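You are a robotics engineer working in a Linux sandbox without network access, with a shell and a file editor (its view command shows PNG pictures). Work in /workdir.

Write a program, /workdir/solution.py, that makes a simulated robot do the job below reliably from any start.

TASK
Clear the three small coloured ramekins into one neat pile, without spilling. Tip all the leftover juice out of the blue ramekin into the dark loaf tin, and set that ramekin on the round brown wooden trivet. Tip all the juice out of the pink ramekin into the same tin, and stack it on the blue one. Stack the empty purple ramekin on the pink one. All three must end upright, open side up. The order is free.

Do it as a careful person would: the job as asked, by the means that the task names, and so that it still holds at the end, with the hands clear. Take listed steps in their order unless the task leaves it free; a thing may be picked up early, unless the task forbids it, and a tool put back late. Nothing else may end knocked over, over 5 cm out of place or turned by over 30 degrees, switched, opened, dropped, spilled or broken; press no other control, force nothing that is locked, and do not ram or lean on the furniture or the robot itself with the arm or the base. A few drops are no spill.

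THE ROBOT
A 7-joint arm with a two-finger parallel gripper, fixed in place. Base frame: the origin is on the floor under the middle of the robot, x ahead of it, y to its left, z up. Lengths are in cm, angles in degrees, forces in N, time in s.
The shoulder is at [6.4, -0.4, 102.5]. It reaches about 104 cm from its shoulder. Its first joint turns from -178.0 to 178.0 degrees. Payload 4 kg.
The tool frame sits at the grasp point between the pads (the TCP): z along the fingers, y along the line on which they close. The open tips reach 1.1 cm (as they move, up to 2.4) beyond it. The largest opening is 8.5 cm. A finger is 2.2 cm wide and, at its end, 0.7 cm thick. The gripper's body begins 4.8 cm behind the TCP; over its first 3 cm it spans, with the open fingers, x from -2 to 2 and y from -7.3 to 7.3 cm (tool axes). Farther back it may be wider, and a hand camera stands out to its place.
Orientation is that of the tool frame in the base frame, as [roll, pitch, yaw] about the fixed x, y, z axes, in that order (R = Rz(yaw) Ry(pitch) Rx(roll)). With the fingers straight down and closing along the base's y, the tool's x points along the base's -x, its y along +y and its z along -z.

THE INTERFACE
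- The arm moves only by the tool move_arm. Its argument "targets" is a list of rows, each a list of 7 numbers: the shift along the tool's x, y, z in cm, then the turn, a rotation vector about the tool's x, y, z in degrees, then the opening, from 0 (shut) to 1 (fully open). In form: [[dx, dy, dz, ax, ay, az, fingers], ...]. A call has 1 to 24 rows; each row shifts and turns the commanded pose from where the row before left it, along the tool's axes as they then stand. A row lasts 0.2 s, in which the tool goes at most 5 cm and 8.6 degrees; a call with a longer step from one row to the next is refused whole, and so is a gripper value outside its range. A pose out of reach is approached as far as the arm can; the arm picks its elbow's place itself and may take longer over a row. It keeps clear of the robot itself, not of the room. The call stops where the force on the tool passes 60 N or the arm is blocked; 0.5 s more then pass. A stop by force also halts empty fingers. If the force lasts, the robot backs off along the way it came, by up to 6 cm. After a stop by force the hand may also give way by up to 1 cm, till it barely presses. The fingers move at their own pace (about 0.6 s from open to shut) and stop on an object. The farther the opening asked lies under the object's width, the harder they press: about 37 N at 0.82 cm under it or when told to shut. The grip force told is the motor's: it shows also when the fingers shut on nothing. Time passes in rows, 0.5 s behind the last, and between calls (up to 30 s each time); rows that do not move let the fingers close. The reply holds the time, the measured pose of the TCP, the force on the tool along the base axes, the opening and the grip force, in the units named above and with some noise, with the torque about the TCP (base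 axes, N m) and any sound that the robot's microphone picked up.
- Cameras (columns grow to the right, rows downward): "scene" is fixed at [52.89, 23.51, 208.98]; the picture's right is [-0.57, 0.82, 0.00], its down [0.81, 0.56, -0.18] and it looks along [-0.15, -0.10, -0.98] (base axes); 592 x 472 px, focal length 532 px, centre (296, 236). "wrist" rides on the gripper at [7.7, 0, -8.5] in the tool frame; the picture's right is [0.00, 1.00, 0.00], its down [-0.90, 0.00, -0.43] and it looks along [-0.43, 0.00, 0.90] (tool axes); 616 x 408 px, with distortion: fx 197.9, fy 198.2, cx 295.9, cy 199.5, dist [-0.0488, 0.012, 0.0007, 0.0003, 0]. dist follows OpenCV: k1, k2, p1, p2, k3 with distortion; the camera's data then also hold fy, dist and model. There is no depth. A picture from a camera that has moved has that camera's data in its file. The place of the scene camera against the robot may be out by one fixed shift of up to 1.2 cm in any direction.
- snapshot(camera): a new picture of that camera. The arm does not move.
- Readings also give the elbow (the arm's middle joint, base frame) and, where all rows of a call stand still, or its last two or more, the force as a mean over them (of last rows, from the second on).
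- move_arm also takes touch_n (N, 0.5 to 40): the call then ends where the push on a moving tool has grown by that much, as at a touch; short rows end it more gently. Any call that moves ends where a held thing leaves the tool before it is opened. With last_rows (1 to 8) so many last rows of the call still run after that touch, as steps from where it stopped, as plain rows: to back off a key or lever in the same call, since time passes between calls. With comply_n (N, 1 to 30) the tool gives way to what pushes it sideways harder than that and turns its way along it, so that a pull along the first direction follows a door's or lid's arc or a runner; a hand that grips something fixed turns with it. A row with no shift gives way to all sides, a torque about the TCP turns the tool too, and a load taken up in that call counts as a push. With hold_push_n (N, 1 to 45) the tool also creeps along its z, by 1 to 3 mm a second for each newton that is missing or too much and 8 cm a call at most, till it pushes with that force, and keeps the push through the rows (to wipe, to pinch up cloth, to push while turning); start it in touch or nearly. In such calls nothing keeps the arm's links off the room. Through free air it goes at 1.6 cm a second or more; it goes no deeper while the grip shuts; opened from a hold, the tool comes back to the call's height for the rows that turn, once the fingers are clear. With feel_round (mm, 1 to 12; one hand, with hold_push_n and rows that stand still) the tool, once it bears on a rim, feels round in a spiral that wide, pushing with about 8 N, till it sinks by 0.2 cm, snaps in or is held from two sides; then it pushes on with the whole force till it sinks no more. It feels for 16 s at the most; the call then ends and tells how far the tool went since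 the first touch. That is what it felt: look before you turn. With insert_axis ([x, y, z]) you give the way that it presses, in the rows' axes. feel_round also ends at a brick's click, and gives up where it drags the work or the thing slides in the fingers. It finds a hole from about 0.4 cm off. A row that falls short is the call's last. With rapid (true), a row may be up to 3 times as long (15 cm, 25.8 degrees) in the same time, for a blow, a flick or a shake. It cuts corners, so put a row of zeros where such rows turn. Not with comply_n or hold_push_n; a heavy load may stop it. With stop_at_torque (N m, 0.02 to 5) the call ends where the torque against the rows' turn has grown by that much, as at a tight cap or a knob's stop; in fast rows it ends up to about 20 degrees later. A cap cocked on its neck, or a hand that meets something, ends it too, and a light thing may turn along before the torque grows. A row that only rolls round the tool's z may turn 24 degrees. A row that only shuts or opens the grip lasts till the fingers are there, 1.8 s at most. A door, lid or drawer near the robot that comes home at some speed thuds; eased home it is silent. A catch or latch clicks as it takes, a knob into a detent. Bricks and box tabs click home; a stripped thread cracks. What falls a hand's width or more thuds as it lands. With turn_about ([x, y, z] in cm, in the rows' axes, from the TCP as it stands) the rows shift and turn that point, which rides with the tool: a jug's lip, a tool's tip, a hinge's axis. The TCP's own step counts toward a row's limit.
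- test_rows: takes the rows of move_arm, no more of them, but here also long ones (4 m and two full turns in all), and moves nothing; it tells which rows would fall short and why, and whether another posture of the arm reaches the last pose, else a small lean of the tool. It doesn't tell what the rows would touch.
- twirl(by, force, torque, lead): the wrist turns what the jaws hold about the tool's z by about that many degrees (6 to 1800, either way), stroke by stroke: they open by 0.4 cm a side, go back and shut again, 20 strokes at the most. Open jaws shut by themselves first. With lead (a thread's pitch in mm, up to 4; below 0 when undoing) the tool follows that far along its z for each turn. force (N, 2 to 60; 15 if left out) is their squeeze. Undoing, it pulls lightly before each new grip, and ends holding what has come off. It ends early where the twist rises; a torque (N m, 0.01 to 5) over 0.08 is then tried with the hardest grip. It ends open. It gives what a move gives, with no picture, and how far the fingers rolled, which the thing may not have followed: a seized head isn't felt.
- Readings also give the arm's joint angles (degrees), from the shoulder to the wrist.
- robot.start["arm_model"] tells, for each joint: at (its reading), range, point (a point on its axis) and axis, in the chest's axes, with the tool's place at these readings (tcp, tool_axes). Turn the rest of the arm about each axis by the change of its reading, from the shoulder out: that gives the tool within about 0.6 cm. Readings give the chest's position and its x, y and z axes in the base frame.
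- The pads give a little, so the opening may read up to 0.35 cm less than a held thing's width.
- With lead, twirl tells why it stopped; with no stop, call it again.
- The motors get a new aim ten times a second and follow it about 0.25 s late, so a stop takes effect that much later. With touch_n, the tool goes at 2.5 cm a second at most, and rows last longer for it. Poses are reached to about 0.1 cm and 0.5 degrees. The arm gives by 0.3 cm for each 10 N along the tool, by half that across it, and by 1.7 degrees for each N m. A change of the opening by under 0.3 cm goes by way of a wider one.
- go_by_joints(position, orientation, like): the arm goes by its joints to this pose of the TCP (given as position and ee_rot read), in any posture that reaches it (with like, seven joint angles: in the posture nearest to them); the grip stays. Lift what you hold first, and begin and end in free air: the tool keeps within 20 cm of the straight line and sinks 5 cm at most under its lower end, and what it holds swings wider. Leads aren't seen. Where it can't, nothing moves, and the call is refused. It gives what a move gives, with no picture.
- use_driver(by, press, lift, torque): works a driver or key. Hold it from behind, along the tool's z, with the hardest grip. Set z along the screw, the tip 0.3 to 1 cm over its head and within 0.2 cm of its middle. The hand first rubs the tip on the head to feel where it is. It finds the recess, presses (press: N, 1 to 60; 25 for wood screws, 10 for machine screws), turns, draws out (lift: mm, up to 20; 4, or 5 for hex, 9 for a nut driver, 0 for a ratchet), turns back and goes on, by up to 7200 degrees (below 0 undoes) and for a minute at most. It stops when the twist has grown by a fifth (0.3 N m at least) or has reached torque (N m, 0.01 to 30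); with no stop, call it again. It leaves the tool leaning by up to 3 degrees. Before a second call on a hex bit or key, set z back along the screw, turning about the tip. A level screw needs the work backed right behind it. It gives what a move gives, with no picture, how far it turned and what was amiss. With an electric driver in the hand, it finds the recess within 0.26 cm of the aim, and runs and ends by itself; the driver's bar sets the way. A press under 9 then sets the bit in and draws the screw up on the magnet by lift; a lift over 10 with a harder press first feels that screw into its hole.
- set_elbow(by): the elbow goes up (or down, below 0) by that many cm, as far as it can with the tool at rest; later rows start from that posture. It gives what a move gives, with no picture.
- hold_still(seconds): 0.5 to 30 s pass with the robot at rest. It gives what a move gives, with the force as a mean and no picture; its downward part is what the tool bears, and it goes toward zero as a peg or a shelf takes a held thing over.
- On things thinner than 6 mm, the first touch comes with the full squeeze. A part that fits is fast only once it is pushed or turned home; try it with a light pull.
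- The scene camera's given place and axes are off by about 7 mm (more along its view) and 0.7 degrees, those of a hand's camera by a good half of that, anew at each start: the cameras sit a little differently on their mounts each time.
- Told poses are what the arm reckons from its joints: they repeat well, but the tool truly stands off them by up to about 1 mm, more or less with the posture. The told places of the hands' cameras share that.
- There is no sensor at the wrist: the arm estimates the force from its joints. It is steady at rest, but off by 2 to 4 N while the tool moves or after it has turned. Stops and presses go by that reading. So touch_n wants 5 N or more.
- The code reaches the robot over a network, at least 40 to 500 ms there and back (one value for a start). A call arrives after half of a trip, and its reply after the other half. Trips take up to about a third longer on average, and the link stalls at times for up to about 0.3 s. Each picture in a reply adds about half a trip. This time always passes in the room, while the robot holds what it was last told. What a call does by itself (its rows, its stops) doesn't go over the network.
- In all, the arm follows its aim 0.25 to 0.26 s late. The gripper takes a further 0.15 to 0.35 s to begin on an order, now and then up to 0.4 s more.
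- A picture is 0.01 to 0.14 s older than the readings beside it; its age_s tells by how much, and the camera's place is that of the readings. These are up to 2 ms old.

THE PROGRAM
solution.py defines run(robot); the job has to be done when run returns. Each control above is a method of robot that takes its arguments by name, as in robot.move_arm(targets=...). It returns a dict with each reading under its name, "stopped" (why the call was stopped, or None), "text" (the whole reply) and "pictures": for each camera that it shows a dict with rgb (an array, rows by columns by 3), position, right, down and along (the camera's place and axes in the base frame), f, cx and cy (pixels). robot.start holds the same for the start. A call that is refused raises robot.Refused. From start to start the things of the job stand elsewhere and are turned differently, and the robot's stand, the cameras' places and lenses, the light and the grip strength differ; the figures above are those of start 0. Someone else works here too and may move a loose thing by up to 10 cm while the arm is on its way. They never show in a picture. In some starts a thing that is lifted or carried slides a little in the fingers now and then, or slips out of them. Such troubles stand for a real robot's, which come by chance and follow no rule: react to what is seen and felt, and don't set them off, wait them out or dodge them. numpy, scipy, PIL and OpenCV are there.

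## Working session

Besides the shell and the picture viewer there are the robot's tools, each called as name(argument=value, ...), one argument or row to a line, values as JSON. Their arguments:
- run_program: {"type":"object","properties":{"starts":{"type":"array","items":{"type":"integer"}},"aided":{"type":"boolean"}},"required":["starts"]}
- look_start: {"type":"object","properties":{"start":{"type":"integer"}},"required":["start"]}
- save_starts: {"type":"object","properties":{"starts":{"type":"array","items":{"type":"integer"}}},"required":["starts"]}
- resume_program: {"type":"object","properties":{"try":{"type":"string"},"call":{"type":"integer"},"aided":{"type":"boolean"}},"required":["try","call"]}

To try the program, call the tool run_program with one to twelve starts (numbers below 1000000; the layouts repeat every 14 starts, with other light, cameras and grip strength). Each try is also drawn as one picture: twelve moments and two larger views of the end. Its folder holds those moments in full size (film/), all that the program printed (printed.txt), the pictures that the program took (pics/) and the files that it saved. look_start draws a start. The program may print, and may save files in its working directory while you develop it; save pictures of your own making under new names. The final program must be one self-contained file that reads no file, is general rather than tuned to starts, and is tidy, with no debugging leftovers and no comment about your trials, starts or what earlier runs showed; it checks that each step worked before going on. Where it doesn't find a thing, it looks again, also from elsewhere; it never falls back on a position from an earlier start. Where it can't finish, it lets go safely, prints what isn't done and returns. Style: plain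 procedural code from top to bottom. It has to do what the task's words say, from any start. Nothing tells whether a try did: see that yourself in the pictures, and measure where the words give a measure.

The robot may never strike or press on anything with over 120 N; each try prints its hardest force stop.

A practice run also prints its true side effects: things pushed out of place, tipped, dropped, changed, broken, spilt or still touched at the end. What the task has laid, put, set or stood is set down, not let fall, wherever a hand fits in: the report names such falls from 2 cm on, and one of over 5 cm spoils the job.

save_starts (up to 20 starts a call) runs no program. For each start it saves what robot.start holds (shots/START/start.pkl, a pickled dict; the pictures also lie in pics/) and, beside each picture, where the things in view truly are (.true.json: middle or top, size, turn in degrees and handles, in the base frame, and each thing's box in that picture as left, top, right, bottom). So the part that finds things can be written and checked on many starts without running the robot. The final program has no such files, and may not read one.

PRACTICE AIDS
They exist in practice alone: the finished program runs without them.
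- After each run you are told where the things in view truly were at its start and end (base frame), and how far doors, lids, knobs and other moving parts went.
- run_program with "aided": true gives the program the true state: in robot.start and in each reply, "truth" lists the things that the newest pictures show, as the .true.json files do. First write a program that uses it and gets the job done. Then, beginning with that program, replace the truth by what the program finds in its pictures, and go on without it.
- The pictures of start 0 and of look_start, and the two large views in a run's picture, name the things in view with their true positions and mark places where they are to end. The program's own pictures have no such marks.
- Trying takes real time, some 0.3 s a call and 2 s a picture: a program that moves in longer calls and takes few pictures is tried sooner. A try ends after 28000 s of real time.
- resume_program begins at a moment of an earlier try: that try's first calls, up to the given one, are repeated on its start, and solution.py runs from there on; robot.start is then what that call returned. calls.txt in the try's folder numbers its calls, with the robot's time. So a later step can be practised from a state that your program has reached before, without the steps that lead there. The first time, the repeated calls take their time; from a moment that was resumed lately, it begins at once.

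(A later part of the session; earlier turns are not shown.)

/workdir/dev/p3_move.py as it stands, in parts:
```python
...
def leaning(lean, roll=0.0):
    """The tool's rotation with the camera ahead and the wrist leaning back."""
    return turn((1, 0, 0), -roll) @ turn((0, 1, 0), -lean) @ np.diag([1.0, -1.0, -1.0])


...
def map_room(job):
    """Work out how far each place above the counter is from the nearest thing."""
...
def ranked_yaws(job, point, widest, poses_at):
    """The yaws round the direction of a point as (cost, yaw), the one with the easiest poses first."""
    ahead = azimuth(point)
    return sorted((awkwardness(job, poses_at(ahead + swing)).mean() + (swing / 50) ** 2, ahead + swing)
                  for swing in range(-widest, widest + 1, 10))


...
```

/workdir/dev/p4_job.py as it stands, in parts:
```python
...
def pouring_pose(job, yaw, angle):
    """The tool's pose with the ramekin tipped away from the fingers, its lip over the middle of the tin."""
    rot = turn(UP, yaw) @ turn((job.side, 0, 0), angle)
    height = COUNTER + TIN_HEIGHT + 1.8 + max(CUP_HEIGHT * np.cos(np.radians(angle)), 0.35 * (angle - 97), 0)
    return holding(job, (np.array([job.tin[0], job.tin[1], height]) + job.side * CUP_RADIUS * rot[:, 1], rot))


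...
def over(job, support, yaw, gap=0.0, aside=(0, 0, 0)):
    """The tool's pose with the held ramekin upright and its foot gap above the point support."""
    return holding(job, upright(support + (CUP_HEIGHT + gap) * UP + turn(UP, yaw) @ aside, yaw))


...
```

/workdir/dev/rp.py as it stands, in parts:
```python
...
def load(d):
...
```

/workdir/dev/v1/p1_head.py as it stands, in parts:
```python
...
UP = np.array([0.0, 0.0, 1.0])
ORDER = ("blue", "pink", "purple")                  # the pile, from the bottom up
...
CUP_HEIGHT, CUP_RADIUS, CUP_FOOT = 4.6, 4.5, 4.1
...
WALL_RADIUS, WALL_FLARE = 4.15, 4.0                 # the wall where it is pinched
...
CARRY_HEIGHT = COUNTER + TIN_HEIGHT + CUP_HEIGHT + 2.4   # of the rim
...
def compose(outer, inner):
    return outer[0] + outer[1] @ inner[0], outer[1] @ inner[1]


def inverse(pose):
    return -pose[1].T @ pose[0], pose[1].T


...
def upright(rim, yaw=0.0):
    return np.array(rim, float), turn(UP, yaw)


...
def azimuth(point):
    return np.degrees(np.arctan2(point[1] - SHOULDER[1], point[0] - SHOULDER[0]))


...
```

```bash
cd /workdir; cat dev/kin.py; cat dev/st.py; cat dev/lg.py; cat dev/rp.py; ls runs | tail -20
```

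```text
import numpy as np, pickle
from scipy.spatial.transform import Rotation as Rot
from scipy.optimize import least_squares
from base import rot, down
S=pickle.load(open('/workdir/shots/0/start.pkl','rb'))
M=S['arm_model']; CH=np.array(S['chest position'])
def fk(q,M=M):
    R=np.eye(3); t=np.zeros(3); pts=[]; axs=[]
    for i in range(7):
        p=np.array(M['point'][i])+CH; a=np.array(M['axis'][i])
        pts.append(R@p+t); axs.append(R@a)
        Ri=rot(a,q[i]-M['at'][i]); t=R@(p-Ri@p)+t; R=R@Ri
    return R@(np.array(M['tcp'])+CH)+t, R@np.array(M['tool_axes']).T, np.array(pts), np.array(axs)
def step(q,p,R,it=30,w=None):
    q=np.array(q,float)
    for _ in range(it):
        p1,R1,pts,axs=fk(q)
        e=np.r_[(p-p1)/30,Rot.from_matrix(R@R1.T).as_rotvec()]
        J=np.vstack([np.cross(axs,p1-pts).T/30,axs.T])
        if w is not None: J=J*w
        dq=J.T@np.linalg.solve(J@J.T+1e-4*np.eye(6),e)
        dq*=min(1,0.3/np.abs(dq).max()) if np.abs(dq).max()>0 else 1
        q+=np.degrees(dq)*(1 if w is None else w)
        if np.abs(e).max()<1e-4: break
    return q
import sys,re,glob,numpy as np
np.set_printoptions(precision=2,suppress=True,linewidth=200)
num=lambda s:[float(x) for x in re.findall(r'-?\d+\.?\d*',s)]
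for d in sorted(glob.glob('runs/'+sys.argv[1]+'*'),key=lambda d:int(d.split('start')[1])):
    try: L=open(d+'/log.txt').read().splitlines()
    except: continue
    q=np.array([num(re.search(r'q=\[[^\]]*\]',l)[0]) for l in L if l.startswith('sent')])
    el=min(num(re.search(r'el=\d+',l)[0])[0] for l in L if l.startswith('sent'))
    out=[];prev=None;col=''
    for l in L:
        if l.startswith('grip'):
            prev=None;col=l.split()[1]; v=num(l); side=v[0]; c=v[2:4] if side==1 else v[5:7]; out.append(f'|{col[:2]}{side:+.0f} c{c[0]:.1f} y{c[1]:.0f}')
        if l.startswith('pouryaw'): out.append('p%.1f'%num(l)[0])
        if l.startswith('held'):
            v=np.array(num(l)); h=v[3:9]
            if prev is not None and (np.abs(h-prev)[:3].max()>0.3 or np.abs(h-prev)[3:].max()>5): out.append(f'slide{np.abs(h-prev)[:3].max():.1f}/{np.abs(h-prev)[3:].max():.0f}')
            prev=h
        if l.startswith('foot') and (not 'True' in l or np.abs(num(l)[:3]).max()>0.25): out.append('foot'+str(num(l)[:3]))
        if l.startswith('SETB'): out.append('SB:'+l[8:][-28:])
        if l.startswith('route') and num(l)[1]>70: out.append('route%.0f'%num(l)[1])
    tin=min(num(l)[3] for l in L if l.startswith('tin')); tv=min(num(l)[2] for l in L if l.startswith('trivet'))
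    print(d[5:],'el',el,'|q|',np.abs(q).max(0).astype(int),'q6min',q[:,5].min(),'tin',tin,'tv',tv,*out)
import sys,re
# compact log: truth only when changed
last={}
skip=tuple(sys.argv[2].split(',')) if len(sys.argv)>2 else ('sent','cand','hue','route','fit','pouryaw')
lo,hi=(int(x) for x in sys.argv[3].split('-')) if len(sys.argv)>3 else (0,9999)
n=0
for l in open(sys.argv[1]+'/log.txt'):
    l=l.rstrip()
    if l.startswith('PIC'):
        n=int(l.split()[1])
        items=re.findall(r'[a-z]{3}\[[^\]]*\]\d*',l); new=[i for i in items if i not in last]
        last=set(items)
        if lo<=n<=hi and (new or len(sys.argv)>3): print('PIC',n,*new)
        continue
    if l.startswith(skip) and 'STOP' not in l: continue
    if lo<=n<=hi: print(re.sub(r' +',' ',l)[:200])
import pickle,sys,glob,time,os
import numpy as np,cv2
src=''.join(open(f'/workdir/dev/{p}').read() for p in ('p1_head.py','p2_see.py','p3_move.py','p4_job.py'))
exec(src)
from mont import mont
np.set_printoptions(precision=2,suppress=True,linewidth=200)
LOGS=[]
def DBG(*a): LOGS.append(' '.join(f'{x:.2f}' if isinstance(x,float) else str(x) for x in a))
def MAP(j): return ''
def load(d):
    out=[]
    with open(d+'/pics.pkl','rb') as f:
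        while True:
            try: out.append(pickle.load(f))
            except EOFError: break
    sh=next((p['shift'] for p in out if p['shift'] is not None),np.zeros(3))
    for p in out: p['shift']=sh
    return out
def view_of(p):
    pic=dict(p['pic']); pic['rgb']=cv2.imdecode(pic['rgb'],-1)
    v=make_view(pic); v.tool,v.opening=p['tool'],p['opening']
    return calibrated(SimpleNamespace(camera_shift=p['shift']),v)
def surveys(P):
    idx=[i for i,p in enumerate(P) if p['opening']>8]
    return [idx[k:k+6] for k in range(0,len(idx),6)]
def show(v): return np.clip(np.maximum(v.rgb[:,:,::-1],0)**0.7*200,0,255).astype(np.uint8).copy()
011_start115
011_start116
011_start119
011_start121
011_start122
011_start123
011_start126
012_start115
012_start119
012_start122
012_start50
013_start122
013_start47
013_start65
014_start115
014_start122
014_start50
015_start115
015_start122
015_start50
```

```bash
cd /workdir; python3 - <<'E'
import json,glob,numpy as np
for s in range(14):
    T=json.load(open(f'shots/{s}/pics/000_scene.true.json'))['things']
    out=[]
    for t in T:
        c=t.get('centre',t.get('top'))
        out.append(f"{t['name'][:4]}({c[0]:.0f},{c[1]:.0f}) r={np.hypot(c[0]-6,c[1]):.0f}")
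    print(s,*sorted(out))
E
python3 dev/st.py 012; for d in runs/015*; do echo $d; grep EXP $d/log.txt | awk '{print $3,$4}' | sort | uniq -c; done; grep -h "OUT" runs/015*/log.txt
```

```text
0 loaf(43,42) r=56 rame(40,5) r=34 rame(51,-11) r=47 rame(71,-3) r=65 wood(53,-32) r=57
1 loaf(64,20) r=61 rame(52,4) r=46 rame(58,-15) r=54 rame(71,0) r=65 wood(63,-32) r=65
2 lid(75,-18) r=72 loaf(45,38) r=54 rame(45,12) r=41 rame(58,-1) r=52 rame(63,-18) r=60 wood(58,-37) r=64
3 crea(70,-18) r=67 lid(70,-18) r=67 loaf(43,29) r=47 oran(74,7) r=69 rame(42,-6) r=37 rame(45,-20) r=44 rame(66,-3) r=60 smal(74,7) r=69 wood(53,-37) r=60
4 loaf(66,33) r=68 rame(48,10) r=43 rame(53,-8) r=47 rame(69,-7) r=64 wood(63,-27) r=63 wood(63,-27) r=63
5 crea(70,-8) r=65 lid(70,-8) r=65 loaf(52,31) r=56 oran(74,17) r=70 rame(47,3) r=41 rame(56,-10) r=51 rame(60,8) r=55 wood(53,-27) r=54
6 loaf(53,18) r=50 rame(52,0) r=46 rame(68,-16) r=64 rame(68,-2) r=62 wood(63,-32) r=65
7 crea(70,-18) r=67 lid(70,-18) r=67 loaf(45,22) r=45 rame(38,-34) r=47 rame(44,-15) r=40 rame(70,-5) r=65 wood(53,-37) r=60 wood(53,-37) r=60
8 crea(70,-8) r=65 lid(70,-8) r=65 loaf(50,27) r=52 oran(74,17) r=70 rame(43,-6) r=37 rame(54,9) r=49 rame(58,-5) r=53 wood(53,-27) r=54
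9 loaf(44,25) r=45 oran(74,12) r=69 oran(79,18) r=75 rame(41,-17) r=39 rame(47,6) r=42 rame(73,0) r=67 wood(53,-32) r=57
10 loaf(48,32) r=52 rame(43,2) r=37 rame(57,-11) r=53 rame(59,5) r=54 wood(58,-32) r=61
11 crea(70,-8) r=65 lid(70,-8) r=65 loaf(48,31) r=52 oran(74,17) r=70 rame(44,-6) r=39 rame(58,-11) r=54 rame(71,7) r=65 wood(53,-27) r=54
12 loaf(56,28) r=57 rame(48,-16) r=45 rame(61,-12) r=56 rame(61,4) r=55 wood(58,-32) r=61
13 lid(75,-14) r=71 loaf(55,19) r=52 rame(46,-13) r=42 rame(54,-1) r=48 rame(76,1) r=70 wood(58,-32) r=61
012_start50 el 130.0 |q| [ 59  50  53 131  98 101  69] q6min 25.0 tin 0.83 tv 0.7 |bl+1 c1.2 y21 SB:n slipped out of the fingers |bl+1 c1.3 y22 p0.7 |pi+1 c1.2 y-8 p0.2 |pu+1 c1.3 y-6
012_start115 el 133.0 |q| [ 65  45  50 130  96 105  72] q6min 24.0 tin 0.71 tv 0.67 |bl+1 c1.0 y-3 p0.5 |pi+1 c1.1 y-20 p0.5 slide0.2/5 slide0.2/8 |pu+1 c1.1 y-28 foot[0.11, -0.4, -0.04]
012_start119 el 134.0 |q| [ 42  42  34 131  91  98  73] q6min 24.0 tin 0.71 tv 0.7 |bl+1 c1.2 y6 p0.4 |pi+1 c1.1 y-21 p0.3 |pu+1 c1.1 y-46
012_start122 el 124.0 |q| [ 46  60  54 131  80  94  62] q6min 24.0 tin 0.75 tv 0.67 |bl+1 c1.1 y5 slide0.2/6 p0.8 slide0.2/11 foot[0.13, 0.19, 0.4] |pi+1 c1.1 y3 p0.2 |pu+1 c1.2 y-12 SB:in is no longer where it was |pu+1 c1.2 y-6 SB:n slipped out of the fingers |pu+1 c1.2 y-19
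runs/015_start115
      2 0 OUT
     48 0 held
     50 1 held
runs/015_start122
      4 0 OUT
     46 0 held
      3 1 OUT
     47 1 held
runs/015_start50
      5 0 OUT
     45 0 held
     50 1 held
EXP 80 0 OUT lift 9.38 [1.1 5.5 0. ] 0 d out of the fingers
EXP 82 0 OUT lift 9.42 [1.2 4.3 0. ] 0 d out of the fingers
EXP 5 1 OUT lift 9.50 [-0.3  3.   0. ] 0 d out of the fingers
EXP 53 0 OUT lift 8.11 [-0.4  0.   0. ] 0 d out of the fingers
EXP 64 0 OUT lift 9.45 [0.4 2.4 0. ] 0 d out of the fingers
EXP 68 1 OUT lift 9.49 [-0.1  0.7  0. ] 0 d out of the fingers
EXP 79 1 OUT lift 9.41 [-0.7  3.   0. ] 0 d out of the fingers
EXP 84 0 OUT lift 9.47 [0.1 2.6 0. ] 0 d out of the fingers
EXP 91 0 OUT lift 9.47 [-1.4  2.9  0. ] 0 d out of the fingers
EXP 0 0 OUT lift 7.77 [-0.3  0.5  0. ] 0 d out of the fingers
EXP 42 0 OUT lift 9.45 [1.9 4.3 0. ] 0 d out of the fingers
EXP 54 0 OUT lift 9.40 [1.1 4.5 0. ] 0 d out of the fingers
EXP 61 0 OUT lift 9.49 [1.3 3.  0. ] 0 d out of the fingers
EXP 82 0 OUT lift 9.41 [1.1 3.5 0. ] 0 d out of the fingers
```

```bash
cd /workdir; for k in 0 1; do echo variant $k; cat runs/015*/log.txt | grep EXP | awk -v k=$k '$3==k && $4=="held"{print $8}' | sort -n | tr '\n' ' '; echo; done; for k in 0 1; do cat runs/015*/log.txt | grep EXP | awk -v k=$k '$3==k && $4=="held" && $8>0.3{print $2,$5,$6,$7,$8}' | tr '\n' ';'; echo; done; cat runs/015_start50/calls.txt | tail -3; ls -la --time-style=full-iso runs/015_start50 | head
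```

```text
variant 0
-0.22 -0.09 -0.09 -0.09 -0.08 -0.08 -0.07 -0.07 -0.07 -0.06 -0.06 -0.06 -0.06 -0.06 -0.06 -0.05 -0.05 -0.05 -0.05 -0.05 -0.05 -0.05 -0.05 -0.04 -0.04 -0.04 -0.04 -0.04 -0.04 -0.04 -0.04 -0.04 -0.03 -0.03 -0.03 -0.03 -0.03 -0.02 -0.02 -0.02 -0.02 -0.02 -0.02 -0.02 -0.02 -0.01 -0.01 -0.01 -0.01 -0.01 -0.01 -0.01 -0.01 -0.01 -0.01 -0.01 -0.01 0.00 0.00 0.00 0.00 0.00 0.00 0.00 0.00 0.00 0.00 0.00 0.01 0.01 0.01 0.01 0.01 0.02 0.02 0.02 0.02 0.02 0.02 0.02 0.02 0.02 0.03 0.03 0.03 0.03 0.03 0.04 0.04 0.04 0.05 0.05 0.05 0.05 0.05 0.05 0.05 0.06 0.06 0.06 0.07 0.07 0.07 0.08 0.08 0.08 0.08 0.09 0.09 0.10 0.11 0.11 0.12 0.12 0.12 0.12 0.14 0.15 0.16 0.18 0.20 0.21 0.21 0.22 0.23 0.23 0.25 0.27 0.27 0.30 0.31 0.40 1.18 1.25 1.39 1.58 1.75 2.06 2.74 
variant 1
-0.10 -0.09 -0.09 -0.07 -0.07 -0.07 -0.07 -0.05 -0.05 -0.05 -0.05 -0.05 -0.05 -0.05 -0.04 -0.04 -0.04 -0.04 -0.04 -0.04 -0.04 -0.04 -0.04 -0.04 -0.04 -0.03 -0.03 -0.03 -0.03 -0.03 -0.03 -0.03 -0.03 -0.03 -0.02 -0.02 -0.02 -0.02 -0.02 -0.02 -0.02 -0.02 -0.01 -0.01 -0.01 -0.01 -0.01 -0.01 -0.01 -0.01 -0.01 -0.01 -0.01 -0.01 -0.01 0.00 0.00 0.00 0.00 0.00 0.00 0.00 0.00 0.00 0.00 0.00 0.00 0.00 0.00 0.01 0.01 0.01 0.01 0.01 0.01 0.01 0.01 0.01 0.01 0.01 0.01 0.01 0.02 0.02 0.02 0.02 0.02 0.02 0.02 0.02 0.02 0.03 0.03 0.03 0.03 0.03 0.03 0.03 0.04 0.04 0.04 0.04 0.04 0.04 0.04 0.05 0.05 0.05 0.05 0.06 0.06 0.06 0.07 0.08 0.08 0.08 0.09 0.09 0.09 0.11 0.11 0.11 0.11 0.11 0.14 0.15 0.19 0.20 0.22 0.26 0.45 0.49 0.55 0.55 0.56 0.59 0.60 0.60 0.62 0.62 0.64 0.66 0.68 0.72 1.20 1.83 2.27 
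50 0.84 0.71 0.71 1.75;73 0.84 0.76 0.71 1.25;84 0.84 0.71 0.71 1.58;43 0.82 0.76 0.76 1.39;61 0.89 0.82 0.79 0.40;92 0.82 0.56 0.56 2.74;31 0.83 0.83 0.75 0.31;53 0.83 0.73 0.73 1.18;74 0.83 0.73 0.68 2.06;
19 0.63 0.63 0.67 0.60;26 0.63 0.63 0.63 0.64;46 0.63 0.63 0.63 2.27;67 0.61 0.57 0.61 0.66;69 0.61 0.61 0.57 0.55;76 0.61 0.57 0.57 0.45;78 0.61 0.61 0.61 0.60;88 0.63 0.61 0.61 1.83;97 0.57 0.57 0.57 0.56;77 0.59 0.56 0.56 0.55;9 0.60 0.57 0.57 0.72;18 0.60 0.57 0.57 0.62;27 0.65 0.65 0.65 0.68;46 0.57 0.57 0.57 0.49;55 0.57 0.57 0.52 1.20;68 0.57 0.57 0.57 0.62;75 0.68 0.68 0.68 0.59;
743 1338.7 s move_arm
744 1341.8 s move_arm
745 1343.3 s move_arm
total 1456
drwxr-xr-x  4 agent agent    4096 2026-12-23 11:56:16.207203888 +0000 .
drwxr-xr-x 63 agent agent    4096 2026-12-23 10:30:25.587203888 +0000 ..
-rw-r--r--  1 agent agent   15678 1970-01-01 00:00:00.000000000 +0000 calls.txt
drwxr-xr-x  2 agent agent    4096 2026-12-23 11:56:15.759203888 +0000 film
-rw-r--r--  1 agent agent 1303860 1970-01-01 00:00:00.000000000 +0000 film.png
-rw-r--r--  1 agent agent   97181 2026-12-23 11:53:52.916782560 +0000 log.txt
drwxr-xr-x  2 agent agent    4096 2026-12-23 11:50:53.326406281 +0000 pics
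-rw-r--r--  1 agent agent       0 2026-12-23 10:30:26.238172450 +0000 printed.txt
-rw-r--r--  1 agent agent   46379 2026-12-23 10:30:25.499614839 +0000 solution.py
```

```bash
cd /workdir; for d in runs/008* runs/011* runs/012*; do s=${d#*start}; echo -n "$((s%14)) $d "; grep -m1 "^survey" $d/log.txt | sed 's/  */ /g' | cut -c1-220; done | sort -n | awk '!s[$1]++'; sed -n 1,60p dev/t9.py; nproc
```

```text
0 runs/008_start56 survey blue [43.5 41. 30. ] [ 53. -31.8 92.8] {blue: ([70.83 -2.55 95.57] 0.15), pink: ([39.58 4.62 95.52] 0.03), purple: ([ 51.46 -11.26 95.53] 0.07)} 
1 runs/011_start113 survey blue [63.5 19.88 15. ] [ 63. -31.6 92.8] {blue: ([70.95 0.83 95.63] 0.13), pink: ([52.13 3.82 95.65] 0.02), purple: ([ 57.79 -14.99 95.6 ] 0.05)} 
2 runs/011_start114 survey blue [45.62 37.12 87. ] [ 57.8 -36.8 92.8] {blue: ([ 63.26 -17.63 95.61] 0.03), pink: ([45.35 11.65 95.55] 0.02), purple: ([58.33 -1.37 95.59] 0.02)} 
3 runs/008_start45 survey blue [ 43.25 28.38 145. ] [ 52.8 -36.2 92.8] {blue: ([65.78 -2.26 95.58] 0.10), pink: ([41.89 -5.92 95.54] 0.10), purple: ([ 44.75 -19.7 95.54] 0.08)} 
4 runs/011_start116 survey blue [ 66.12 33.12 162. ] [ 62.8 -26.8 92.8] {blue: ([69.49 -7.11 95.64] 0.08), pink: ([48.02 9.63 95.6 ] 0.02), purple: ([52.7 -7.88 95.64] 0.03)} 
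5 runs/008_start47 survey blue [51.88 30.75 38. ] [ 53.2 -26.8 92.8] {blue: ([60.31 7.68 95.61] 0.08), pink: ([47.2 3.37 95.5 ] 0.05), purple: ([55.99 -9.86 95.55] 0.08)} 
6 runs/008_start48 survey blue [ 53. 17.12 167. ] [ 62.8 -31.8 92.8] {blue: ([67.91 -1.39 95.65] 0.05), pink: ([51.67 0.51 95.57] 0.03), purple: ([ 68.41 -15.44 95.56] 0.08)} 
7 runs/008_start49 survey blue [ 45.12 21.25 160. ] [ 53. -36.6 92.8] {blue: ([70.17 -4.65 95.59] 0.07), pink: ([ 43.49 -14.49 95.58] 0.13), purple: ([ 38.27 -33.62 95.59] 0.07)} 
8 runs/008_start50 survey blue [49.75 26.88 14. ] [ 52.6 -26.6 92.8] {pink: ([42.67 -5.32 95.55] 0.05), purple: ([58.33 -5.01 95.46] 0.10), blue: ([53.78 9.4 95.82] 10.60)} 
9 runs/008_start51 survey blue [44.38 25.25 28. ] [ 53.2 -31.6 92.8] {blue: ([73.43 0.3 95.7 ] 0.08), pink: ([47.77 6.52 95.58] 0.06), purple: ([ 41.01 -16.96 95.57] 0.06)} 
10 runs/008_start52 survey blue [ 48. 31.25 184. ] [ 58.2 -31.8 92.8] {blue: ([59.23 4.82 95.64] 0.15), pink: ([43.08 2. 95.54] 0.04), purple: ([ 57.54 -10.65 95.55] 0.07)} 
11 runs/008_start53 survey blue [48.62 29.88 -8. ] [ 53. -27.2 92.8] {blue: ([70.35 6.78 95.58] 0.07), pink: ([ 58.4 -11.31 95.56] 0.18), purple: ([44.27 -6.1 95.62] 0.05)} 
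12 runs/008_start54 survey blue [56.25 28.62 77. ] [ 58. -31.4 92.8] {blue: ([61.19 4.2 95.66] 0.08), pink: ([ 48.74 -15.24 95.53] 0.16), purple: ([ 61.08 -11.81 95.6 ] 0.09)} 
13 runs/008_start55 survey blue [54.25 18.25 90. ] [ 58.2 -32. 92.8] {blue: ([75.64 1.27 95.58] 0.04), pink: ([53.79 -1.01 95.49] 0.07), purple: ([ 45.98 -13.34 95.56] 0.10)} 
from rp import *
import rp,multiprocessing as mp
def one(d):
    rng=np.random.default_rng(0)
    P=load(d); out=[]; bad=[]; n=[]; errs=[]; bias=[]
    for i,p in enumerate(P):
        if p['hold'] is None: continue
        v=view_of(p); g=compose(v.tool,p['hold'])
        LOGS.clear(); c=find_held_cup(v,p['colour'],g); n.append(len(LOGS))
        f=max([l.replace('[',' ').replace(']',' ').split() for l in LOGS],key=lambda f:float(f[-2]))
        out.append(float(f[-2])); bias.append(float(f[-3]))
        if c is None: continue
        if p['truth']:
            T=[np.array(t['centre']) for t in p['truth'] if t['name']=='ramekin']
            errs.append(min(np.linalg.norm(t-(c[0]-2.3*c[1][:,2])) for t in T))
        if i%2==0:
            up=rng.uniform(0,2.2); a=rng.uniform(-20,20); b=rng.uniform(-8,8)
            g2=compose(c,(np.array([rng.uniform(-.5,.5),0,up]),turn((0,1,0),a)@turn((1,0,0),b)))
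            c2=find_held_cup(v,p['colour'],g2)
            if c2 is None or np.linalg.norm(c2[0]-c[0])>0.3 or np.degrees(np.arccos(min(1,c2[1][:,2]@c[1][:,2])))>3: bad.append((i,round(up,1),round(a),None if c2 is None else round(float(np.degrees(np.arccos(min(1,c2[1][:,2]@c[1][:,2]))))) ))
    return f"{d[-7:]} shares {np.sort(out)[:4]} n {max(n)} bias {np.abs(bias).max():.2f} err {np.max(errs) if errs else np.nan:.2f} bad {bad}"
with mp.Pool(2) as p:
    for r in p.imap(one,sorted(glob.glob('../runs/007_start[24]*')+glob.glob('../runs/008_start5[01]')+glob.glob('../runs/009*'))): print(r)
2
```

```bash
cd /workdir; mkdir -p dev/v2; cp dev/p[1-4]_*.py dev/v2/; cat > dev/t16.py <<'E'
from rp import *
import re
L={}
for d in sorted(glob.glob('../runs/008*')+glob.glob('../runs/011*')):
    s=int(d.split('start')[1])%14
    l=next(l for l in open(d+'/log.txt') if l.startswith('survey'))
    arr=[np.array(a.split(),float) for a in re.findall(r'\[([^\]]*)\]',l)]
    names=re.findall(r'(blue|pink|purple): ',l)
    cl=pickle.load(open(d+'/log.pkl','rb'))[0]['map'].astype(float)
    L[s]=(arr[0],arr[1],dict(zip(names,arr[2:])),cl)
def pinch(side,lean): return np.array([-0.018*lean, side*WALL_RADIUS, -1.1+0.02*lean]), leaning(lean, side*WALL_FLARE)
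for s in sorted(L):
    tin,tv,cups,cl=L[s]
    for k,colour in enumerate(ORDER):
        job=SimpleNamespace(tin=tin,trivet=tv,cups={c:upright(cups[c]) for c in ORDER[k+1:]},clutter=cl,hold=None,side=1)
        for j in range(k): job.cups[ORDER[j]]=upright(tv+(j+1)*CUP_HEIGHT*UP)
        map_room(job); cup=upright(cups[colour]); out=[]
        for lean in (0,8,16,25):
            best=[]
            for side in (1,-1):
                job.side=side; job.hold=None
                a=ranked_yaws(job,cup[0],80,lambda yaw:[compose(compose(cup,upright(g*UP,yaw)),pinch(side,lean)) for g in (0,3,6,10)])[0]
                job.hold=inverse(pinch(side,lean))
                b=ranked_yaws(job,tin,50,lambda yaw:[pouring_pose(job,yaw,an) for an in np.linspace(0,110,9)])[0] if k<2 else (0,azimuth(tin))
                sup=tv+k*CUP_HEIGHT*UP
                c=ranked_yaws(job,sup,80,lambda yaw:[over(job,sup,yaw,2.5),over(job,sup,yaw,6),over(job,sup,yaw,0,(-5,-9*side,max(CARRY_HEIGHT-CUP_HEIGHT-sup[2],3)))])[0]
                best.append((a[0]+b[0]+c[0],f"{side:+d} {a[0]:4.1f}/{a[1]-azimuth(cup[0]):+3.0f} {b[0]:4.1f}/{b[1]-azimuth(tin):+3.0f} {c[0]:4.1f}/{c[1]-azimuth(sup):+3.0f}"))
            out.append(min(best)[1])
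        print(f"{s:2d}",colour[:2],' | '.join(out))
E
cd dev; python3 t16.py
```

```text
 0 bl +1  5.2/+70  0.9/-30  0.0/ +0 | +1  2.3/+10  0.4/-20  0.0/ +0 | +1  1.6/+10  0.2/-20  0.0/ +0 | +1  1.1/+10  0.1/-10  0.0/ +0
 0 pi -1  3.0/ +0  0.9/+30  0.0/ +0 | -1  2.3/ +0  0.4/+20  0.0/ +0 | -1  1.6/ +0  0.2/+20  0.0/ +0 | -1  1.3/+20  0.1/+10  0.0/ +0
 0 pu -1  2.8/ +0  0.0/ +0  0.2/-20 | +1  2.1/ +0  0.0/ +0  0.0/ +0 | +1  1.5/ +0  0.0/ +0  0.0/ +0 | +1  1.1/ +0  0.0/ +0  0.0/ +0
 1 bl -1  4.3/-60  3.6/+10  2.7/-30 | -1  2.9/-10  0.4/+20  0.0/ +0 | -1  1.5/ +0  0.1/+10  0.0/ +0 | -1  1.1/ +0  0.1/ +0  0.0/ +0
 1 pi -1  2.7/ +0  3.6/+10  6.7/-40 | -1  2.1/ +0  0.4/+20  0.3/-20 | -1  1.5/ +0  0.1/+10  0.0/ +0 | -1  1.0/ +0  0.1/ +0  0.0/ +0
 1 pu -1  3.0/ +0  0.0/ +0 62.0/-40 | -1  2.2/ +0  0.0/ +0  3.2/-30 | +1  1.6/ +0  0.0/ +0  0.0/+10 | +1  1.1/ +0  0.0/ +0  0.0/ +0
 2 bl -1  3.2/-20  0.6/+30  0.4/-20 | -1  2.3/-10  0.4/+30  0.0/ +0 | -1  1.6/ +0  0.2/+20  0.0/ +0 | -1  1.1/ +0  0.1/+10  0.0/ +0
 2 pi +1  3.2/ +0  0.6/-30  2.1/+40 | +1  2.4/ +0  0.4/-30  0.0/+10 | +1  1.8/ +0  0.2/-20  0.0/ +0 | -1  1.2/ +0  0.1/+10  0.0/ +0
 2 pu +1  3.0/ +0  0.0/ +0 16.8/+40 | -1  2.3/ +0  0.0/ +0  0.8/-30 | +1  1.6/ +0  0.0/ +0  0.0/ +0 | +1  1.1/ +0  0.0/ +0  0.0/ +0
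 3 bl +1  4.2/+60  0.9/-40  2.0/+20 | +1  3.1/+50  0.6/-30  2.0/+20 | +1  1.7/ +0  0.4/-20  2.0/+20 | +1  1.0/ +0  0.2/-10  2.0/+20
 3 pi +1  2.9/ +0  0.8/-40  0.2/+20 | +1  2.2/ +0  0.6/-30  0.0/ +0 | -1  1.6/ +0  0.3/+20  0.0/ +0 | -1  1.1/+10  0.2/+20  0.0/ +0
 3 pu +1  2.9/ +0  0.0/ +0  1.3/+40 | +1  2.2/ +0  0.0/ +0  0.0/+10 | +1  1.6/ +0  0.0/ +0  0.0/ +0 | +1  1.1/ +0  0.0/ +0  0.0/ +0
 4 bl -1  3.5/-40 159.1/+10  0.2/-20 | -1  2.5/-30 21.3/ +0  0.0/ +0 | -1  1.6/-10  0.2/ +0  0.0/ +0 | -1  1.0/ +0  0.0/ +0  0.0/ +0
 4 pi -1  3.0/ +0 159.1/+10  1.1/-40 | -1  2.2/ +0 21.3/ +0  0.0/-10 | -1  1.6/ +0  0.2/ +0  0.0/ +0 | -1  1.1/ +0  0.0/ +0  0.0/ +0
 4 pu -1  2.8/ +0  0.0/ +0  8.6/-40 | +1  2.1/ +0  0.0/ +0  0.5/+30 | +1  1.5/ +0  0.0/ +0  0.0/ +0 | +1  1.0/ +0  0.0/ +0  0.0/ +0
 5 bl +1  3.0/+10  0.7/-30  0.0/ +0 | +1  2.2/ +0  0.4/-20  0.0/ +0 | +1  1.6/ +0  0.2/-20  0.0/ +0 | -1  1.1/ +0  0.1/+10  0.0/ +0
 5 pi +1  3.4/ +0  0.7/-30  0.0/ +0 | +1  2.6/ +0  0.4/-20  0.0/ +0 | +1  1.9/ +0  0.2/-20  0.0/ +0 | -1  1.3/ +0  0.1/+10  0.0/ +0
 5 pu -1  3.3/-10  0.0/ +0  0.0/ +0 | -1  2.5/-10  0.0/ +0  0.0/ +0 | -1  1.8/-10  0.0/ +0  0.0/ +0 | +1  1.2/ +0  0.0/ +0  0.0/ +0
 6 bl +1  3.7/+20  0.7/-40  2.2/+30 | +1  2.3/ +0  0.4/-30  0.0/ +0 | +1  1.7/-10  0.3/-20  0.0/ +0 | +1  1.2/-10  0.1/-10  0.0/ +0
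 6 pi -1  3.1/ +0  0.8/+40  5.7/-40 | -1  2.3/ +0  0.5/+30  0.2/-20 | -1  1.7/ +0  0.3/+20  0.0/ +0 | -1  1.1/ +0  0.1/+10  0.0/ +0
 6 pu -1  3.9/-40  0.0/ +0 51.2/-40 | -1  2.6/-20  0.0/ +0  2.7/-30 | -1  1.8/-10  0.0/ +0  0.0/-10 | -1  1.2/-10  0.0/ +0  0.0/ +0
 7 bl +1  5.8/+80  0.9/-40  0.0/ +0 | +1  3.3/+20  0.6/-30  0.0/ +0 | +1  1.9/+10  0.4/-20  0.0/ +0 | +1  1.1/+10  0.2/-20  0.0/ +0
 7 pi -1  3.0/ +0  0.8/+40  0.2/-20 | +1  2.3/ +0  0.6/-30  0.0/ +0 | -1  1.6/ +0  0.4/+20  0.0/ +0 | -1  1.1/ +0  0.2/+20  0.0/ +0
 7 pu +1  2.9/ +0  0.0/ +0  1.3/+40 | +1  2.2/ +0  0.0/ +0  0.0/+10 | +1  1.6/ +0  0.0/ +0  0.0/ +0 | +1  1.1/ +0  0.0/ +0  0.0/ +0
 8 bl +1  2.9/ +0  0.7/-30  0.0/ +0 | -1  2.2/ +0  0.4/+30  0.0/ +0 | -1  1.6/ +0  0.2/+20  0.0/ +0 | -1  1.1/ +0  0.1/+10  0.0/ +0
 8 pi +1  3.1/ +0  0.7/-30  0.0/ +0 | +1  2.3/ +0  0.4/-30  0.0/ +0 | -1  1.7/ +0  0.2/+20  0.0/ +0 | -1  1.1/ +0  0.1/+10  0.0/ +0
 8 pu +1  3.0/+20  0.0/ +0  0.0/ +0 | +1  2.1/+10  0.0/ +0  0.0/ +0 | +1  1.5/ +0  0.0/ +0  0.0/ +0 | +1  1.0/ +0  0.0/ +0  0.0/ +0
 9 bl +1 14.3/+80  0.8/-40  0.0/ +0 | +1  5.9/+80  0.6/-30  0.0/ +0 | +1  3.3/+60  0.4/-20  0.0/ +0 | +1  1.6/+30  0.2/-20  0.0/ +0
 9 pi -1  3.1/ +0  0.9/+40  0.0/ +0 | -1  2.4/ +0  0.6/+30  0.0/ +0 | -1  1.7/ +0  0.4/+20  0.0/ +0 | -1  1.2/ +0  0.2/+10  0.0/ +0
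 9 pu -1  3.0/ +0  0.0/ +0  0.2/-20 | +1  2.2/ +0  0.0/ +0  0.0/ +0 | +1  1.6/ +0  0.0/ +0  0.0/ +0 | +1  1.1/ +0  0.0/ +0  0.0/ +0
10 bl -1  2.8/ +0  1.0/+40  0.0/-10 | -1  2.1/ +0  0.7/+30  0.0/ +0 | -1  1.5/ +0  0.5/+20  0.0/ +0 | -1  1.1/ +0  0.3/+10  0.0/ +0
10 pi -1  2.9/ +0  1.0/+40  0.3/-20 | -1  2.2/ +0  0.7/+30  0.0/ +0 | -1  1.6/ +0  0.5/+20  0.0/ +0 | -1  1.1/ +0  0.3/+10  0.0/ +0
10 pu -1  3.1/ +0  0.0/ +0  2.1/-40 | +1  2.3/ +0  0.0/ +0  0.1/+10 | +1  1.7/ +0  0.0/ +0  0.0/ +0 | +1  1.1/ +0  0.0/ +0  0.0/ +0
11 bl +1  5.4/+80  0.7/-30  0.0/ +0 | +1  4.2/+70  0.5/-30  0.0/ +0 | -1  2.7/-30  0.2/+20  0.0/ +0 | -1  1.5/-30  0.1/+10  0.0/ +0
11 pi -1  2.9/-10  0.7/+40  0.0/ +0 | -1  2.2/ +0  0.4/+30  0.0/ +0 | -1  1.5/ +0  0.2/+20  0.0/ +0 | -1  1.1/ +0  0.1/+10  0.0/ +0
11 pu -1  2.3/ +0  0.0/ +0  0.0/ +0 | -1  1.8/ +0  0.0/ +0  0.0/ +0 | +1  1.3/ +0  0.0/ +0  0.0/ +0 | +1  0.9/ +0  0.0/ +0  0.0/ +0
12 bl -1  2.7/ +0  1.2/+20  0.0/-10 | -1  2.0/ +0  0.3/+20  0.0/ +0 | -1  1.5/ +0  0.2/+10  0.0/ +0 | -1  1.0/ +0  0.1/+10  0.0/ +0
12 pi -1  3.3/ +0  1.2/+20  0.3/-20 | -1  2.5/ +0  0.3/+20  0.0/ +0 | -1  1.8/ +0  0.2/+10  0.0/ +0 | -1  1.2/ +0  0.1/+10  0.0/ +0
12 pu -1  3.0/-10  0.0/ +0  2.1/-40 | -1  2.2/ +0  0.0/ +0  0.1/-10 | -1  1.6/ +0  0.0/ +0  0.0/ +0 | +1  1.1/ +0  0.0/ +0  0.0/ +0
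13 bl +1 12.7/+80  0.7/-30  0.0/+10 | +1  6.7/+70  0.4/-30  0.0/ +0 | +1  3.1/+60  0.2/-20  0.0/ +0 | +1  1.5/+30  0.1/-10  0.0/ +0
13 pi -1  3.0/ +0  0.7/+30  0.4/-30 | -1  2.2/ +0  0.4/+30  0.0/ +0 | -1  1.6/ +0  0.3/+20  0.0/ +0 | -1  1.1/ +0  0.1/+10  0.0/ +0
13 pu +1  2.9/ +0  0.0/ +0  3.3/+40 | -1  2.2/ +0  0.0/ +0  0.2/-20 | +1  1.6/ +0  0.0/ +0  0.0/ +0 | +1  1.1/ +0  0.0/ +0  0.0/ +0
```

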